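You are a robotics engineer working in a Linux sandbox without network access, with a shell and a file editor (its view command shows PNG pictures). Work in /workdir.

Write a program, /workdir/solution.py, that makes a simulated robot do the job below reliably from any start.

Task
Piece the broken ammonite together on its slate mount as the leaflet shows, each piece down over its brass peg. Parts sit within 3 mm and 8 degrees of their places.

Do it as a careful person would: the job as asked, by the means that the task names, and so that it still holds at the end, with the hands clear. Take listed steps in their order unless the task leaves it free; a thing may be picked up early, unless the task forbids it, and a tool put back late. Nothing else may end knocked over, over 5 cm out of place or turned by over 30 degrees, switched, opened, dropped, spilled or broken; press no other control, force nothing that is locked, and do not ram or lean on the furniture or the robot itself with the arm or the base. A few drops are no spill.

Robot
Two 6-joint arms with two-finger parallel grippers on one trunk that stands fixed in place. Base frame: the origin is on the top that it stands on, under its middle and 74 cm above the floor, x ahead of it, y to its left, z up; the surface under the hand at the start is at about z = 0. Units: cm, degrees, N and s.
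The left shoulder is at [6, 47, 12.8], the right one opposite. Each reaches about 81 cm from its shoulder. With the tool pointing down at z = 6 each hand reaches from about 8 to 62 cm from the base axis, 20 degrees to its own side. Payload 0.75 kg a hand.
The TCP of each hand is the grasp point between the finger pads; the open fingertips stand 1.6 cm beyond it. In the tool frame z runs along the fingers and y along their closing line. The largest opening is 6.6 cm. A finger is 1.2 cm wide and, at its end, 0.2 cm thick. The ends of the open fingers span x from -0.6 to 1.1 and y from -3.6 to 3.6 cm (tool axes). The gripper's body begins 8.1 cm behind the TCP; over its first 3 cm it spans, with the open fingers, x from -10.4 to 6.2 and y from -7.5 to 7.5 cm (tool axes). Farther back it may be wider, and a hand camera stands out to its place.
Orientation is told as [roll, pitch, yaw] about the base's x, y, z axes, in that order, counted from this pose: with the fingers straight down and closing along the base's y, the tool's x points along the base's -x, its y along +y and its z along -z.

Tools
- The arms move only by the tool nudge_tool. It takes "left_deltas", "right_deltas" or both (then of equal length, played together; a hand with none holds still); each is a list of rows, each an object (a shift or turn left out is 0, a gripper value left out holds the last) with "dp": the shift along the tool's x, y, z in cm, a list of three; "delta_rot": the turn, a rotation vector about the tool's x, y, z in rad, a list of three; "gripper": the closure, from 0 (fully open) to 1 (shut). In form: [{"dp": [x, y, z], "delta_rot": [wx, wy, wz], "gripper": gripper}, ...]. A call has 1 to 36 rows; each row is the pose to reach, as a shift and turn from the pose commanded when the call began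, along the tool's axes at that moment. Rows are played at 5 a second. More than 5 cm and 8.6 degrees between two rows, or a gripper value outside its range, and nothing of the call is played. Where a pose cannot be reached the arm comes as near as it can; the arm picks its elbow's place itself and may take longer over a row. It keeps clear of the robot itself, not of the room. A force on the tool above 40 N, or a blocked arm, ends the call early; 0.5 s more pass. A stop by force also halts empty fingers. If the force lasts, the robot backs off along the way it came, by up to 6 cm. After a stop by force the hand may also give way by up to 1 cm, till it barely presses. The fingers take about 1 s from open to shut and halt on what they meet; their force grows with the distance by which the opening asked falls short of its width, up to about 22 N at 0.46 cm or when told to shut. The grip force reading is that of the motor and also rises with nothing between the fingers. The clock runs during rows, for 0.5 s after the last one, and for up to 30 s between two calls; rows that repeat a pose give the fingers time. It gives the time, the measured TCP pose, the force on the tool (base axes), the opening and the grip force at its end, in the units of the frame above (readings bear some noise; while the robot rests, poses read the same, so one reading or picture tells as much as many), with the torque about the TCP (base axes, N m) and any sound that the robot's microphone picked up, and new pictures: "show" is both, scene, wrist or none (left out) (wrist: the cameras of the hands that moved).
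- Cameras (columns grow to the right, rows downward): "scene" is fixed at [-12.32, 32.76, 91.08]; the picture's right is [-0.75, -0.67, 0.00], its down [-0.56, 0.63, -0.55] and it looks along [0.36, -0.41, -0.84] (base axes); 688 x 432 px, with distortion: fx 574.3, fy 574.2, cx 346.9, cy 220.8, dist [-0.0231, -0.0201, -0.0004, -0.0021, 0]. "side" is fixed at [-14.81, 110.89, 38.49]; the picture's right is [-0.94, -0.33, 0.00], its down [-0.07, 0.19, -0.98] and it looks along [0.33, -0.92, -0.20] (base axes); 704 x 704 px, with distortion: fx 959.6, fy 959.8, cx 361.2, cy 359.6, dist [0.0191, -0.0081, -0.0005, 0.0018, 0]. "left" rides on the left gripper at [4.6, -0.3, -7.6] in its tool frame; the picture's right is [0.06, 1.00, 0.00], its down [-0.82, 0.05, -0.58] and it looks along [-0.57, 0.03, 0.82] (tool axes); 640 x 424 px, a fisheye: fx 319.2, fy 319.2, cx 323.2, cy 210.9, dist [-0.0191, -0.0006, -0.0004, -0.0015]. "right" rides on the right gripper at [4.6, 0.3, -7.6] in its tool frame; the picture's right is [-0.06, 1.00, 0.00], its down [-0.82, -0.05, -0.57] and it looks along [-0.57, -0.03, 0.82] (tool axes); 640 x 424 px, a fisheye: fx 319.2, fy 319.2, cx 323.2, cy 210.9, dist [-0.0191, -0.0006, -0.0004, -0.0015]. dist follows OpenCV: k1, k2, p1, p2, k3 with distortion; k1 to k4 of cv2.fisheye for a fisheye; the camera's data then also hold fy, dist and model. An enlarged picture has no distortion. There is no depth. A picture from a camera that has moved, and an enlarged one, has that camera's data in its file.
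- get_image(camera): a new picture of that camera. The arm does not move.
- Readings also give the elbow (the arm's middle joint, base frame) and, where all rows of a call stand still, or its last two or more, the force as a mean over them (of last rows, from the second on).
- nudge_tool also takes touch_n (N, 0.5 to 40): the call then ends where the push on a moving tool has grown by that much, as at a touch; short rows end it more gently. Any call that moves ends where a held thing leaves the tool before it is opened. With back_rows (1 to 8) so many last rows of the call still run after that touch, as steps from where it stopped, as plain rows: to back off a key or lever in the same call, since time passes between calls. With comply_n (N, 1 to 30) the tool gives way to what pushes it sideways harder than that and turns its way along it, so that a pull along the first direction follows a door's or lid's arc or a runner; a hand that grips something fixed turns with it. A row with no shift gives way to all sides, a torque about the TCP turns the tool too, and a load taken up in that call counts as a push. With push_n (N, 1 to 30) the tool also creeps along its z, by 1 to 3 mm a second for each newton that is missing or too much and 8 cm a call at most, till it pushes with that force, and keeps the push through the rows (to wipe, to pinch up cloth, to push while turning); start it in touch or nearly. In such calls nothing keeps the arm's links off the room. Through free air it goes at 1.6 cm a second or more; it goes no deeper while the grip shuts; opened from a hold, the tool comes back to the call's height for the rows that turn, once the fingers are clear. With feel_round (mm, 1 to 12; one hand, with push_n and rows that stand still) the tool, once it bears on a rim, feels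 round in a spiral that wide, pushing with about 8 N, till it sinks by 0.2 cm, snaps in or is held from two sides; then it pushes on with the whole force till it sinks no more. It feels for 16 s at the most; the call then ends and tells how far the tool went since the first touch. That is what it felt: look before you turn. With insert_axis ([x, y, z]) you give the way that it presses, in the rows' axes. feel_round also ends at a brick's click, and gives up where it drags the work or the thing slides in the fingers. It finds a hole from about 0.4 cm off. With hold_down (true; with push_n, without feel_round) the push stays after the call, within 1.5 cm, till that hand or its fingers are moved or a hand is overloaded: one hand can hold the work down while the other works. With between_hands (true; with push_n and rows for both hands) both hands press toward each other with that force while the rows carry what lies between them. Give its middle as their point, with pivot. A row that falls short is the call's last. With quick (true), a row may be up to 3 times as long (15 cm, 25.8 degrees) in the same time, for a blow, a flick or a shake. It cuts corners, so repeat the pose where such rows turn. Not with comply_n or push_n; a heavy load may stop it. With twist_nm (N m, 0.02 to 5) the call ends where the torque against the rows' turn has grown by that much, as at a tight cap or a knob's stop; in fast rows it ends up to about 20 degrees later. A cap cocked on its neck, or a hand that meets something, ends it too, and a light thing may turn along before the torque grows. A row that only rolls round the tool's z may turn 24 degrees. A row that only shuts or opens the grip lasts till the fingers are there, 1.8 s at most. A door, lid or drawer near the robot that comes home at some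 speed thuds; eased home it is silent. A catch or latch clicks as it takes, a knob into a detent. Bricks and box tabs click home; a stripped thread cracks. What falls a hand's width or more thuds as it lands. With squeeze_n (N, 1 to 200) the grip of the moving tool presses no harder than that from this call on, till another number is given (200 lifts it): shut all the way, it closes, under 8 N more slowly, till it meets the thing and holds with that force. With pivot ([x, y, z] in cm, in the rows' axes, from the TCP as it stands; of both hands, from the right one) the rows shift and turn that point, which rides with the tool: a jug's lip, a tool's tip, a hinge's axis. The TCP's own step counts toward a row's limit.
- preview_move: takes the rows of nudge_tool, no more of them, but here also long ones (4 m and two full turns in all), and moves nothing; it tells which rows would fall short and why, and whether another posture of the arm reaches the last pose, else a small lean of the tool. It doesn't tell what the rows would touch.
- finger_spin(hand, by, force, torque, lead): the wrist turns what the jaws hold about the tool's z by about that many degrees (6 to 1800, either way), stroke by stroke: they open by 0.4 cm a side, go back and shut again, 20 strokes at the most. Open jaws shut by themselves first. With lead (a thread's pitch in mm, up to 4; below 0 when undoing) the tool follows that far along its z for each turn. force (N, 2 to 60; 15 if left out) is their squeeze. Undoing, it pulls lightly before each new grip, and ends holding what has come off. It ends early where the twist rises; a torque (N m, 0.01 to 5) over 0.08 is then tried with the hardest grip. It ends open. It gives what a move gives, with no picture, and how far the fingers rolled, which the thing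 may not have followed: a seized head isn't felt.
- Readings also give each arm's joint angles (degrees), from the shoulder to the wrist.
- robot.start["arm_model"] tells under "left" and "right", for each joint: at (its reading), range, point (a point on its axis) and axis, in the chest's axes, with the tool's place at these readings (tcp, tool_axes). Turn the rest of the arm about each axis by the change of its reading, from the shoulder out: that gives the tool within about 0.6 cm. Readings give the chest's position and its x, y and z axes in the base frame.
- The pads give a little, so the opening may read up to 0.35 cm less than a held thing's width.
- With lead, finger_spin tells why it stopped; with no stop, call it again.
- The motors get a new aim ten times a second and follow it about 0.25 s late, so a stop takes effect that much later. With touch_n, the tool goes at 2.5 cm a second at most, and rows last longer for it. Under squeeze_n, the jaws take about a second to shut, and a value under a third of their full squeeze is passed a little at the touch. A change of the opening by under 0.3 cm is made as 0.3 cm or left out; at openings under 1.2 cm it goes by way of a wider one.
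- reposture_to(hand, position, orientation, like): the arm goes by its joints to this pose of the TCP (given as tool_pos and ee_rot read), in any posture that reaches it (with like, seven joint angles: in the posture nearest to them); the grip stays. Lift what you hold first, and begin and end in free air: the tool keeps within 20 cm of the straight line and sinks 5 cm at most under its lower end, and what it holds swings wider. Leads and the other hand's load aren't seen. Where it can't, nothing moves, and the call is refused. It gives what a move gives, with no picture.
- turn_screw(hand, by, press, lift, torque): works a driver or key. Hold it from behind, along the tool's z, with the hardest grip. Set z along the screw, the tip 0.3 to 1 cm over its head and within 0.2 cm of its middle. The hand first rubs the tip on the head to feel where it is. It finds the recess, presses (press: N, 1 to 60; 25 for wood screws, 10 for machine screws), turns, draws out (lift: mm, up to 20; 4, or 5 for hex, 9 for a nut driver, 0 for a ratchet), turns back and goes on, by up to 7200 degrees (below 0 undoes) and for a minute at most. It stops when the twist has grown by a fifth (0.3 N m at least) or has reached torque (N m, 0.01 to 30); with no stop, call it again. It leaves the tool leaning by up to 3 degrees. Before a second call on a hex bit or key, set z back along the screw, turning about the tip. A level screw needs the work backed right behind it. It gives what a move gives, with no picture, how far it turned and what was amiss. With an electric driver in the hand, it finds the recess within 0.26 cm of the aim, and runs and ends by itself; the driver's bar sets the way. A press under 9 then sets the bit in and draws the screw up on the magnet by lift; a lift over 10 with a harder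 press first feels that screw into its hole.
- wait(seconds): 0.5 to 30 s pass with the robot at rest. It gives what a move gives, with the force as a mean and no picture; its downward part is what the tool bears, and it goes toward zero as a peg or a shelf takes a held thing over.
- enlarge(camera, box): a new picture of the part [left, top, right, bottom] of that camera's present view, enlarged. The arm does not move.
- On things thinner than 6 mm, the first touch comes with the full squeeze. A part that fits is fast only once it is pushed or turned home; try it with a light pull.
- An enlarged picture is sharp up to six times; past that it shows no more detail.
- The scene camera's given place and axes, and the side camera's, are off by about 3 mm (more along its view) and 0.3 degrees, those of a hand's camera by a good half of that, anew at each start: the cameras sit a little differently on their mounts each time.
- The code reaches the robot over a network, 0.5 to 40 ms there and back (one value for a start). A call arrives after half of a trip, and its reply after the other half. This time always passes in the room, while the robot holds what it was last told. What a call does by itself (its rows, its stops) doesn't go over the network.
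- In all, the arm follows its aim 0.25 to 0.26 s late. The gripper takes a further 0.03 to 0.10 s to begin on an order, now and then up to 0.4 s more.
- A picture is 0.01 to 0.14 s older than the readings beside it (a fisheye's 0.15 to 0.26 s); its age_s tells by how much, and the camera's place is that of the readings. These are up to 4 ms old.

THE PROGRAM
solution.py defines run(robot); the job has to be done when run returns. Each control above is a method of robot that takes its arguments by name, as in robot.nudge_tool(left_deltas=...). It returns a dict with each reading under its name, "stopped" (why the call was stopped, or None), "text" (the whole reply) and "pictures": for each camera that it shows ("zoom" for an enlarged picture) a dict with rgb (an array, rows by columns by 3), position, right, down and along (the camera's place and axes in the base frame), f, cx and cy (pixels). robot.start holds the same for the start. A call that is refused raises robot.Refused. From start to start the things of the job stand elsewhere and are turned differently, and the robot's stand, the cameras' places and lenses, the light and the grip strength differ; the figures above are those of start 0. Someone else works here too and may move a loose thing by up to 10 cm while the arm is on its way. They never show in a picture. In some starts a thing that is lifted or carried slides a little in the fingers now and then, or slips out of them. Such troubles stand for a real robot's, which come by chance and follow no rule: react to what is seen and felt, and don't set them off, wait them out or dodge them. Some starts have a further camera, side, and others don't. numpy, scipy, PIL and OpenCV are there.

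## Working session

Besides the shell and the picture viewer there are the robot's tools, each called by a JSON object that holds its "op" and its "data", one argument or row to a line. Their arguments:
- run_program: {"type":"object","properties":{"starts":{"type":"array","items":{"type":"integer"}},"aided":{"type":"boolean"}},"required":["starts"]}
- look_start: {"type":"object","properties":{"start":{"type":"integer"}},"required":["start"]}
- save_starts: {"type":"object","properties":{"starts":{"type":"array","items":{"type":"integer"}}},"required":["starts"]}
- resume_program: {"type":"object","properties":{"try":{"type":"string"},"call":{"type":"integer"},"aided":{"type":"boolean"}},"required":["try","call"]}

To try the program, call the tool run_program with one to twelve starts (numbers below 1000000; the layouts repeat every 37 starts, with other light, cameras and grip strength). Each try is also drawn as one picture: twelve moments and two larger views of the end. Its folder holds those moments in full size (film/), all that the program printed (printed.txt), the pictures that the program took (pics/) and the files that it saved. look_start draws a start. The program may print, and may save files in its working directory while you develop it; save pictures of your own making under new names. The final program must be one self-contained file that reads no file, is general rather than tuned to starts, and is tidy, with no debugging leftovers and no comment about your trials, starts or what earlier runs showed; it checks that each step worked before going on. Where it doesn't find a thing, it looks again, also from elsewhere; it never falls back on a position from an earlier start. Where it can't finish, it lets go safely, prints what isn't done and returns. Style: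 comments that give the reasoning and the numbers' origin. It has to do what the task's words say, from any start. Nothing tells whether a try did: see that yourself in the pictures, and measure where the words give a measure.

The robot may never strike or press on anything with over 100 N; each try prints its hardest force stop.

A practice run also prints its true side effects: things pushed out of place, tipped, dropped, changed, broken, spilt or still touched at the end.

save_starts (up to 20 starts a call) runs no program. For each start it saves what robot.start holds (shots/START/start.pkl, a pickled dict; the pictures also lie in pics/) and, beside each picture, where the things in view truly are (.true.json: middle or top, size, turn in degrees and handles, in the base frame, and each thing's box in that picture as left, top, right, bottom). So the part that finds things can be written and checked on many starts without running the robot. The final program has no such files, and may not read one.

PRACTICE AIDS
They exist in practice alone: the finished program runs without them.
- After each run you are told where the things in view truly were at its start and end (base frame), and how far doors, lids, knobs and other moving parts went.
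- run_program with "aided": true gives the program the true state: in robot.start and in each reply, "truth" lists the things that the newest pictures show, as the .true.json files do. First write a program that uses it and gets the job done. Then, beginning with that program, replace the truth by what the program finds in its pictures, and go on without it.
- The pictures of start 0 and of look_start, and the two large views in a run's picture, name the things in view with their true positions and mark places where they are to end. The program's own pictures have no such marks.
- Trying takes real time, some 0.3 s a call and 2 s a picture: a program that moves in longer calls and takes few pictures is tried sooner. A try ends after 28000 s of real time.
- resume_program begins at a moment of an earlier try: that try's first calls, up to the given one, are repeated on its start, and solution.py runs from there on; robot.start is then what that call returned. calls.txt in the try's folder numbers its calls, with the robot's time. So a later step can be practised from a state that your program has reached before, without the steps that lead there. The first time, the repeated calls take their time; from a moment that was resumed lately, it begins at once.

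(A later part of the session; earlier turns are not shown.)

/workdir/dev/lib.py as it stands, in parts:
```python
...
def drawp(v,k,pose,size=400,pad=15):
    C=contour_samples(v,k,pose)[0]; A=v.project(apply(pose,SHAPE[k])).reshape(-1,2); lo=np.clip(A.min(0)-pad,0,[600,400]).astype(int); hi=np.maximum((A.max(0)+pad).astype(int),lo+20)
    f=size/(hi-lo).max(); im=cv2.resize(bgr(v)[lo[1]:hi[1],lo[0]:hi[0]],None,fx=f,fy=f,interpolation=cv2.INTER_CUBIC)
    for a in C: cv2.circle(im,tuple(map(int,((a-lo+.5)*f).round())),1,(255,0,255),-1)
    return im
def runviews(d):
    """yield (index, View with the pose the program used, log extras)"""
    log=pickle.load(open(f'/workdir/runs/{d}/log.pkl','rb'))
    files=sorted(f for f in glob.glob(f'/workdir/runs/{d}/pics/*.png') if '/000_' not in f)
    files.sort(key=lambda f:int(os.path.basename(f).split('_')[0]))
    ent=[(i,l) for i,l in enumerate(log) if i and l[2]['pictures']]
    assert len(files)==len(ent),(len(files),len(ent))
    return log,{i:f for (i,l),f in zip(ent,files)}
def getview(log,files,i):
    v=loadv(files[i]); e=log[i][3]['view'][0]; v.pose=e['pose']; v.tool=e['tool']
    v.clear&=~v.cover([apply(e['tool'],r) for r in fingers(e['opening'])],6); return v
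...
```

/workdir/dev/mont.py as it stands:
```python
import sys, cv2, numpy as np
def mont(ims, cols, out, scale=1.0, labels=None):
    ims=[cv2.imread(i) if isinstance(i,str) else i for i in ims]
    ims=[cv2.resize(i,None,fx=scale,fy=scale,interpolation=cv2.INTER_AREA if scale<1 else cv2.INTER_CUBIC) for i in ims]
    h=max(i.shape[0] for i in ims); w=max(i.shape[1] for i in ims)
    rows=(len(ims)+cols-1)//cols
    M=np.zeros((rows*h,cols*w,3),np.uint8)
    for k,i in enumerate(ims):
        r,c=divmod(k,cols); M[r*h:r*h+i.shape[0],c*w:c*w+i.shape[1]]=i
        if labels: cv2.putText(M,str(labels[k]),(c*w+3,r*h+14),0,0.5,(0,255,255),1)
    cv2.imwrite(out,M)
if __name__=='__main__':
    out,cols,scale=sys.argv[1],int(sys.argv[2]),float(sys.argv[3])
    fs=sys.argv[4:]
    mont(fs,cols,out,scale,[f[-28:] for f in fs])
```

```bash
cd /workdir/dev
grep -h " sits " ../runs/012*/notes.txt | awk '{print $NF}' | sort -n | head -12 | tr '\n' ' '; grep -A12 "sits 1" ../runs/012_start121/notes.txt | cut -c1-140 | head -16; grep -A5 "sits 0" ../runs/012_start129/notes.txt | cut -c1-140; grep -h " sight " ../runs/012*/notes.txt | awk '{print $4}' | sort -n | head -40 | tr '\n' ' '; echo;  grep -h "in hand" ../runs/012*/notes.txt | awk '{print $NF}' | sort -n | head -20 | tr '\n' ' '; echo; grep -h inspect ../runs/012*/notes.txt | awk '{print $4/($5+1)}' | sort -g | tail -3; grep -h " mount " ../runs/012*/notes.txt | awk '{printf "%.2f/%d\n", $3/$4,$3}' | sort -n | head -8 | tr '\n' ' '; python - <<'E'
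from lib import *
ims=[]
for d,i in (('012_start121',165),('012_start129',75),('011_start116',97)):
    log,files=runviews(d); v=getview(log,files,i); e=log[i][3]['sits'][0]; ims.append(drawp(v,e['k'],e['pose'],550,25))
mont(ims,3,'v/a.png',1,[0,1,2])
E
```

```text
0.45 0.64 0.72 0.79 0.81 0.82 0.82 0.83 0.87 0.87 0.88 0.89 [165] sits 1 [ 0.01  0.03  0.03 -0.08  0.05  0.7 ] 0.45
[165] SETBACK piece 2 it does not seem to sit in its outline
[173] sight 1 0.80 [ 30.68 -10.98   1.55] tilt 2.97 roll -2.78 moved 0.27
[173] PLAN 2 right lean 1.61 opening 4.48 seat
[177] sight 2 0.95 [ 27.01 -39.61   0.88] tilt 1.02 roll 0.03 moved 0.15
[180] at grasp [ 0.01 -0.08 -0.1 ] 4.50
[182] in hand 2.42 [ 0.01 -0.07 -0.03  0.17  0.24  0.76] 0.97 0.97
[184] in hand 2.42 [-0.    0.   -0.    0.06  0.11  0.25] 0.96 0.96
[186] in hand 2.42 [-0.   -0.    0.    0.   -0.    0.03] 0.98 0.98
[186] mount 110 112 [ 0.05 -0.01 -0.02  0.11 -0.    0.1 ]
[188] in hand 2.42 [ 0.01 -0.   -0.   -0.02 -0.06  0.01] 0.98 0.98
[189] over [-0.01 -0.2   1.59 -0.28 -0.26 -0.01]
[190] over [ 0.03  0.19  1.59  0.23 -0.37 -0.63]
[75] sits 0 [-0.03  0.01  0.03 -0.1   0.04  0.83] 0.64
[75] SETBACK piece 1 it does not seem to sit in its outline
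[83] sight 0 0.82 [28.92  2.35  1.52] tilt 10.89 roll -9.73 moved 0.52
[83] PLAN 1 left lean 1.77 opening 4.29 seat
[87] sight 1 0.63 [26.09 29.94  0.82] tilt 0.64 roll -0.58 moved 3.15
[93] sight 1 0.93 [26.08 29.97  0.83] tilt 1.17 roll 0.50 moved 3.11
0.33 0.33 0.45 0.48 0.50 0.63 0.72 0.74 0.75 0.76 0.77 0.79 0.80 0.81 0.81 0.82 0.83 0.83 0.84 0.84 0.84 0.85 0.85 0.86 0.86 0.86 0.87 0.87 0.87 0.87 0.87 0.87 0.87 0.87 0.87 0.87 0.88 0.88 0.89 0.89 
0.54 0.61 0.64 0.65 0.66 0.68 0.68 0.71 0.72 0.73 0.73 0.74 0.74 0.74 0.77 0.78 0.80 0.80 0.80 0.81 
0.00171409
0.00239644
0.00258665
0.88/43 0.89/102 0.90/47 0.92/44 0.92/46 0.92/46 0.92/48 0.92/49 
```

View /workdir/dev/v/a.png

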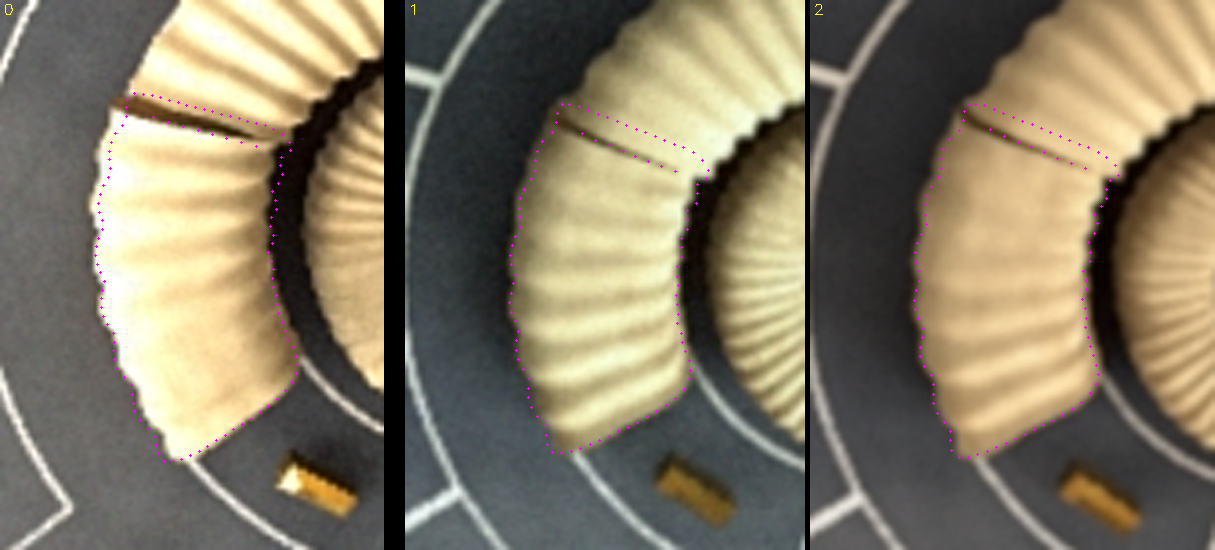

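```bash
cd /workdir; cat build.sh; wc -l src/*.py; ls dev runs | head -150
```

```text
#!/bin/bash
# usage: build.sh final | dev | exp file
cd /workdir
case $1 in
final) cat src/[a-z]_*.py | grep -v '#DEV$' > solution.py;;
dev) cat src/[a-z]_*.py $2 dev/rec.py > solution.py;;
esac
python -c "import ast;ast.parse(open('solution.py').read())"; wc -l solution.py
  178 src/a_model.py
  326 src/b_vision.py
  200 src/c_arm.py
  188 src/d_plan.py
  478 src/e_job.py
 1370 total
dev:
M2.npy
base.py
cam.py
exp1.py
exp2.py
exp3.py
fitm.pkl
fitm.py
fitp.py
fitp2.py
hdr.py
kin.py
lib.py
mont.py
rec.py
show.py
src_v1
src_v2
sum.py
t1.py
t10.py
t11.py
t11b.py
t12.py
t13.py
t14.py
t15.py
t16.py
t17.py
t18.pkl
t18.py
t19.py
t2.py
t20.py
t21.py
t22.py
t23.py
t3.py
t4.py
t5.py
t6.py
t7.py
t8.py
t9.py
t9b.py
t9c.py
t9d.py
t9e.py
v

runs:
003_start0
004_start0
005_start0
006_start0
006_start3
007_start0
008_start0
008_start10
008_start2
008_start6
009_start100
009_start101
009_start102
009_start103
009_start104
009_start105
009_start106
009_start107
009_start108
009_start109
009_start110
009_start111
010_start112
010_start113
010_start114
010_start115
011_start116
011_start117
011_start118
012_start119
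012_start120
012_start121
012_start122
012_start123
012_start124
012_start125
012_start126
012_start127
012_start128
012_start129
012_start130
```

```bash
cd /workdir; cat src/a_model.py src/c_arm.py
```

```text
"""Piece the broken ammonite together on its slate mount, smallest piece first (as the leaflet says).

A socket finds its peg only from about 2 mm off, while the arms' readings are wrong by millimetres
and degrees.  So the white outlines on the mount serve as a calibration target for both arms, and
each piece is steered by the hand's camera, which sees the held piece and the outlines at once.

Units are cm and radians.  Poses are 4 x 4 matrices, in the base frame unless named otherwise.
"""
import collections
import itertools
import math
import operator
from functools import partial

import cv2
import numpy as np
from scipy.ndimage import gaussian_filter1d
from scipy.optimize import least_squares
from scipy.spatial import cKDTree
from scipy.spatial.transform import Rotation

DEG = math.pi / 180
FIRST = operator.itemgetter(0)


# --------------------------------------------------------------------------------------- poses

def shift(x=0.0, y=0.0, z=0.0):
    pose = np.eye(4)
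    pose[:3, 3] = x, y, z
    return pose


def turn(x=0.0, y=0.0, z=0.0):
    """The pose of a rotation vector."""
    pose = np.eye(4)
    pose[:3, :3] = cv2.Rodrigues(np.array([x, y, z], float))[0]
    return pose


def from_twist(twist):
    return shift(*twist[:3]) @ turn(*twist[3:6])


def to_twist(pose):
    return np.r_[pose[:3, 3], Rotation.from_matrix(pose[:3, :3]).as_rotvec()]


def inv(pose):
    return np.linalg.inv(pose)


def apply(pose, points):
    return points @ pose[:3, :3].T + pose[:3, 3]


def level_pose(x, y, z, yaw):
    return shift(x, y, z) @ turn(z=yaw)


def yaw_of(pose):
    return math.atan2(pose[1, 0], pose[0, 0])


def tilt_of(pose):
    return math.acos(np.clip(pose[2, 2], -1, 1))


def angle_between(one, other):
    return math.acos(np.clip((np.sum(one[:3, :3] * other[:3, :3]) - 1) / 2, -1, 1))


def norm(vectors):
    return np.linalg.norm(vectors, axis=-1)


def perpendicular(vectors):
    return np.c_[-vectors[:, 1], vectors[:, 0]] / (norm(vectors)[:, None] + 1e-12)


# ------------------------------------------------------------------------- shapes of the things
# All figures were measured in enlarged pictures.  The mount's frame lies in the middle of the
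# slate's top, x along its long side, with the brass label at -x, -y.  The shell is a logarithmic
# spiral; its angle is counted from the break at the fixed core, and a break comes every 52 degrees.

SLATE_HALF, SLATE_TOP, BOARD_TOP = np.array([13.5, 12.0]), 1.6, 0.8
LABEL_CORNER = np.array([-7.1, -9.8])     # the one toward the slate's middle
PEG_HEIGHT = 0.75
PIECES, SECTOR, CORE_START = 9, 52 * DEG, -490 * DEG
POLE = level_pose(-1.54, 1.47, 0, -134 * DEG)
BREAK_GAP = 0.55 * DEG  # each broken face stands back this far from the break's middle


def whorl(angle):
    """Radius of the shell's centre line (it grows 2.1 times a turn) and half the shell's width."""
    radius = 4.0 * 2.1 ** (angle / (2 * math.pi))
    return radius, 0.18 * radius + 0.3


def polar(angle, radius, z=0.0):
    """Points in the mount's frame from the spiral's coordinates."""
    x, y, z = np.broadcast_arrays(radius * np.cos(angle), radius * np.sin(angle), z)
    return apply(POLE, np.stack([x, y, z], -1))


def shell(start, end, count):
    """Rings of surface points: a ribbed superellipse, cut flat where it rests on the slate."""
    power, middle = 3.2, 0.85
    angle = np.linspace(start + BREAK_GAP, end - BREAK_GAP, count)[:, None]
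    radius, half = whorl(angle)
    phase = 2 * math.pi * angle / SECTOR    # a piece has seven ribs and swells toward its middle
    rib = 0.997 + 0.044 * np.cos(7 * phase) - 0.02 * np.cos(phase + 0.33)
    sunk = middle / rib
    below = np.arctan2(sunk, (1 - sunk ** power) ** (1 / power))
    around = -below + (math.pi + 2 * below) * np.linspace(0, 1, 31)
    reach = rib * (abs(np.cos(around)) ** power + abs(np.sin(around)) ** power) ** (-1 / power)
    return polar(angle, radius + half * reach * np.cos(around),
                 half * (middle + reach * np.sin(around)))


def seat_pose(k):
    """A piece's own frame on the mount: at its socket's mouth, x to its thick end, y inward."""
    angle = (k + 0.5) * SECTOR
    return POLE @ turn(z=angle) @ shift(whorl(angle)[0]) @ turn(z=90 * DEG)


def outline_samples():
    """Points on the white outlines, with the lines' directions and widths (breaks are double)."""
    points, ahead, widths = [], [], []
    for k in range(PIECES):
        angle = (k + np.linspace(0.1, 0.9, 10 + k)) * SECTOR
        for side in (-1, 1):
            for store, at in ((points, angle), (ahead, angle + 1e-3)):
                radius, half = whorl(at)
                store.append(polar(at, radius + side * half))
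            widths += [0.08] * len(angle)
    for k in range(PIECES + 1):
        radius, half = whorl(k * SECTOR)
        single = (k == 0) - (k == PIECES)
        angle = k * SECTOR + single * BREAK_GAP
        radii = radius + half * np.linspace(-0.75, 0.75, 7 + k)
        points.append(polar(angle, radii))
        ahead.append(polar(angle, radii + 0.01))
        widths += [0.08 if single else 0.08 + 2 * BREAK_GAP * radius] * len(radii)
    along = np.vstack(ahead) - np.vstack(points)
    return np.vstack(points), along / norm(along)[:, None], np.array(widths)


def box(low, high):
    """A box as two rings of corners."""
    return np.array(list(itertools.product(*zip(low, high))), float).reshape(2, 4, 3)


SEAT = [seat_pose(k) for k in range(PIECES)]
SHAPE = [apply(inv(SEAT[k]), shell(k * SECTOR, (k + 1) * SECTOR, 57)) for k in range(PIECES)]
ROUGH = [rings[[0, 10, 22, 34, 46, 56], ::3] for rings in SHAPE]
HALF_WIDTH = [whorl((k + 0.5) * SECTOR)[1] for k in range(PIECES)]
MIDDLE = [shift(z=0.85 * half) for half in HALF_WIDTH]
HEIGHT = [rings[..., 2].max() for rings in SHAPE]
CORE = shell(CORE_START, 0, 60)[:, ::3]
PEGS = [apply(seat, box([-0.62, -0.22, 0], [0.62, 0.22, PEG_HEIGHT])) for seat in SEAT]
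LINE_POINTS, LINE_ALONG, LINE_WIDTH = outline_samples()
# The ways a piece may lie: as it should or, after a fall, rolled over, propped up or on an end.
UPRIGHT = [np.eye(4)]
TUMBLED = [turn(y=pitch * DEG) @ turn(x=roll * DEG) for pitch in (0, -25, 25)
           for roll in range(0, 360, 30)]
TUMBLED += [turn(y=end * 90 * DEG) @ turn(z=-end * SECTOR / 2) for end in (-1, 1)]

# A finger as rings in the tool frame, its pad in the plane y = 0 (traced in the hand's pictures).
FINGER = np.array([[[x0, 0, z], [x1, 0, z], [x1, thick, z], [x0, thick, z]] for z, x0, x1, thick in
                   [(1.65, -0.2, 0.8, 0.2), (-2.9, -1.0, 1.6, 2.1), (-4.2, -1.0, 2.4, 3.5),
                    (-8.0, -0.3, 1.0, 3.7)]])


def fingers(opening):
    return [(FINGER + [0, opening / 2, 0]) * [1, side, 1] for side in (1, -1)]



# ---------------------------------------------------------------------------------------- arms

DOWN = np.diag([-1.0, 1.0, -1.0, 1.0])      # the tool's axes when its orientation reads zero
FULL_OPENING, FINGERTIP = 6.6, 1.6
# A joint comes to rest short of its command: by the first row when its angle falls, by the second
# when it rises (measured with slow ramps; the shoulder's share is for a reach of 50 cm).
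JOINT_LAG = np.array([[-0.17, -2.7, -0.75, -0.15, -0.25, -0.25],
                      [0.17, -0.3, -0.1, 0.15, 0.25, 0.25]]) * DEG
# Likely size of an arm's unknowns: six joint zeros, the sag of three joints, the place of the arm
# (it also takes up the other arm's error in heading) and the place of the camera on the hand.
UNKNOWNS = np.r_[spread_of(1.5 * DEG, 4), np.full(3, 0.5 * DEG), spread_of([1.5, 1.5, 0.1], 0.1),
                 spread_of(0.17, 0.2)]


class Setback(Exception):
    """One step went wrong; the piece is to be tried afresh."""


class Arm:
    """One arm, moved in true poses: it allows for its calibrated errors and for joint friction."""

    def __init__(self, robot, side):
        self.robot, self.side = robot, side
        model = robot.start["arm_model"][side]
        corners = np.array([model["point"][i] for i in (1, 3, 5)] + [model["tcp"]])
        self.shoulder = corners[0] + robot.start["chest position"]
        self.links = norm(np.diff(corners, axis=0))
        self.errors = np.zeros(len(UNKNOWNS))
        self.lag, self.extra_lag, self.rising = JOINT_LAG.copy(), np.zeros(6), np.ones(6, int)
        self.read(robot.start)
        self.command = self.forward(self.joints)
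        self.camera_mount = inv(self.command) @ View(robot.start["pictures"][side]).pose

    def forward(self, joints):
        """The tool's pose; all angles are zero when the arm points straight up."""
        heading, shoulder, elbow, twist, bend, roll = joints
        return (shift(*self.shoulder) @ turn(z=heading) @ turn(y=shoulder) @ shift(z=self.links[0])
                @ turn(y=elbow) @ shift(z=self.links[1]) @ turn(z=twist) @ turn(y=bend)
                @ turn(z=roll) @ shift(z=self.links[2]))

    def inverse(self, pose):
        """Joint angles with the elbow up.  Out of reach, the elbow's angle is zero."""
        upper, fore, hand = self.links
        x, y, z = pose[:3, 3] - hand * pose[:3, 2] - self.shoulder
        cosine = (x * x + y * y + z * z - upper ** 2 - fore ** 2) / (2 * upper * fore)
        heading, elbow = math.atan2(y, x), math.acos(max(-1, min(1, cosine)))
        shoulder = (math.atan2(math.hypot(x, y), z)
                    - math.atan2(fore * math.sin(elbow), upper + fore * math.cos(elbow)))
        wrist = turn(y=-shoulder - elbow) @ turn(z=-heading) @ pose
        return np.array([heading, shoulder, elbow, math.atan2(wrist[1, 2], wrist[0, 2]),
                         tilt_of(wrist), math.atan2(wrist[2, 1], -wrist[2, 0])])

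    @staticmethod
    def bias(joints, errors):
        """True minus read angles: wrong zeros, and a sag that grows with each joint's lever."""
        upper, fore, hand = np.sin(np.cumsum(joints[[1, 2, 4]]))
        return errors[:6] + [0, errors[6] * (upper + fore) / 2, errors[7] * fore, 0,
                             errors[8] * hand, 0]

    def true_pose(self, joints, errors):
        return from_twist(errors[9:15]) @ self.forward(joints + self.bias(joints, errors))

    def camera_pose(self, joints, errors):
        return self.true_pose(joints, errors) @ self.camera_mount @ from_twist(errors[15:])

    def joints_for(self, pose):
        """The readings at which the tool truly has this pose."""
        true = self.inverse(inv(from_twist(self.errors[9:15])) @ pose)
        return true - self.bias(true - self.errors[:6], self.errors)

    @property
    def pose(self):
        return self.true_pose(self.joints, self.errors)

    def reaches(self, pose):
        """Within the joints' ranges by a safe margin, and with the elbow still well bent."""
        _, shoulder, elbow, twist, bend, roll = self.joints_for(pose) / DEG
        return (shoulder < 76 and 22 < elbow < 155 and abs(twist) < 80 and 20 < bend < 120
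                and abs(roll) < 165)

    def read(self, reply):
        pose = shift(*reply[self.side + "_tool_pos"])
        pose[:3, :3] = Rotation.from_euler("xyz", reply[self.side + "_ee_rot"], True).as_matrix()
        self.joints = self.inverse(pose @ DOWN)
        self.opening = reply[self.side + "_grip_width"]

    def reposture(self, pose):
        """Go to a pose by the robot's own planning.  Afterwards the command is known exactly."""
        self.command = self.forward(self.joints_for(pose))
        angles = Rotation.from_matrix((self.command @ DOWN)[:3, :3]).as_euler("xyz", True)
        self.read(self.robot.reposture_to(hand=self.side, position=self.command[:3, 3].tolist(),
                                          orientation=angles.tolist()))

    def play(self, commands, **row_options):
        """Send commanded poses as rows, 36 to a call."""
        for first in range(0, len(commands), 36):
            batch = commands[first:first + 36]
            twists = [to_twist(inv(self.command) @ pose) for pose in batch]
            rows = [dict(dp=t[:3].tolist(), delta_rot=t[3:].tolist(), **row_options) for t in twists]
            reply = self.robot.nudge_tool(**{self.side + "_deltas": rows})
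            self.read(reply)
            self.command = batch[-1]
            if reply["stopped"]:
                self.command = self.forward(self.joints)
                raise Setback(f"the {self.side} arm was stopped: {reply['stopped']}")

    def line(self, start, end, stride, angle=8.4 * DEG):
        """Poses along a straight line.  They turn about the vertical, so that a held piece stays
        level, and that way round which keeps the last joint within its range."""
        change = self.inverse(end) - self.inverse(start)
        swing = change[0] - change[5]
        for _ in range(3):
            swing += to_twist(end @ inv(turn(z=swing) @ start))[5]
        lean = to_twist(inv(turn(z=swing) @ start) @ end)[3:]
        way = end[:3, 3] - start[:3, 3]
        count = math.ceil(max(norm(way) / stride, (abs(swing) + norm(lean)) / angle, 1))
        poses = []
        for part in np.arange(1, count + 1) / count:
            poses.append(turn(z=part * swing) @ start @ turn(*part * lean))
            poses[-1][:3, 3] = start[:3, 3] + part * way
        return poses

    def drawn_in(self, pose):
        """The pose, brought as much nearer to the shoulder as keeps the elbow from straightening."""
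        wrist = pose[:3, 3] - self.links[2] * pose[:3, 2] - self.shoulder
        excess = max(0.0, norm(wrist) - 0.985 * self.links[:2].sum())
        return shift(*-excess * wrist[:2] / norm(wrist[:2])) @ pose

    def lag_scale(self, joints):
        return np.array([1, norm((self.forward(joints)[:3, 3] - self.shoulder)[:2]) / 50, 1, 1, 1, 1])

    def aim(self, joints):
        """The command that brings the joints to these angles, going their present ways."""
        lag = self.lag[self.rising, range(6)] + self.extra_lag
        return self.forward(joints + lag * self.lag_scale(joints))

    def move(self, *goals, stride=3.5, free=True):
        """Go straight from goal to goal.  In `free` air, the lag seen at the end is learned."""
        commands, joints = [self.command], self.joints
        run_up = np.zeros(6)
        for start, end in zip((self.pose,) + goals, goals):
            for pose in self.line(start, end, stride, 8 * DEG):
                step = self.joints_for(pose) - joints
                reversing = (abs(step) > 0.03 * DEG) & ((step > 0) != self.rising)
                if reversing.any():     # take up their friction first, so that all start together
                    self.rising = self.rising ^ reversing
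                    commands += self.line(commands[-1], self.aim(joints), 4.5)
                joints, run_up = joints + step, run_up * ~reversing + abs(step)
                commands += self.line(commands[-1], self.aim(joints), 4.8)
        self.play(commands[1:] + commands[-1:] * 2)
        if free:
            way = self.rising, range(6)
            seen = (self.inverse(self.command) - self.joints) / self.lag_scale(joints)
            seen = np.clip(seen, JOINT_LAG[way] - 2 * DEG, JOINT_LAG[way] + 2 * DEG)
            self.lag[way] += 0.3 * (seen - self.lag[way]) * (run_up > DEG)
            self.extra_lag = seen - self.lag[way]

    def trim(self, point, error):
        """Shift a point near the tool sideways by a small error.  The wrist alone does it: with
        its short lever it sticks and slips in steps a third as long as the arm's."""
        local = apply(inv(self.pose), point)
        nudges = 1e-4 * np.eye(6)[3:5]
        slopes = [apply(self.true_pose(self.joints + nudge, self.errors), local) - point
                  for nudge in nudges]
        amounts = np.linalg.solve(np.array(slopes)[:, :2].T, error[:2])
        self.move(self.true_pose(self.joints + amounts @ nudges, self.errors))

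    def grip(self, opening):
        self.play([self.command] * 3, gripper=float(np.clip(1 - opening / FULL_OPENING, 0, 1)))

    def look(self):
        """A view from the hand's camera, with the fingers masked out."""
        view = View(self.robot.get_image(camera=self.side)["pictures"][self.side])
        view.pose = self.camera_pose(self.joints, self.errors)
        view.hide([apply(self.pose, rings) for rings in fingers(self.opening)], 6)
        return view

    def calibrate(self, sightings, mount, mount_spread):
        """Fit the arm's errors and the mount's place to sightings (joints, camera pose, MountFit).

        Gives the mount's pose and the worst sighting's misfit in standard deviations.
        """
        floor = np.diag(spread_of(0.03, 0.08) ** 2)     # what this model of the arm leaves over
        weights = [inv(np.linalg.cholesky(inv(fit.information + np.eye(6)) + floor))
                   for _, _, fit in sightings]

        def misfits(values):
            placed = mount @ level_pose(values[0], values[1], 0, values[2])
            parts = [values / np.r_[mount_spread, mount_spread, mount_spread / 20, UNKNOWNS]]
            for weight, (joints, camera, fit) in zip(weights, sightings):
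                change = camera @ inv(self.camera_pose(joints, values[3:])) @ placed @ inv(fit.pose)
                parts.append(weight @ to_twist(inv(fit.anchor) @ change @ fit.anchor))
            return np.concatenate(parts)

        result = least_squares(misfits, np.r_[0, 0, 0, self.errors], method="lm", ftol=1e-4)
        self.errors = result.x[3:]
        worst = norm(result.fun[len(result.x):].reshape(-1, 6)).max()
        return mount @ level_pose(result.x[0], result.x[1], 0, result.x[2]), worst
```

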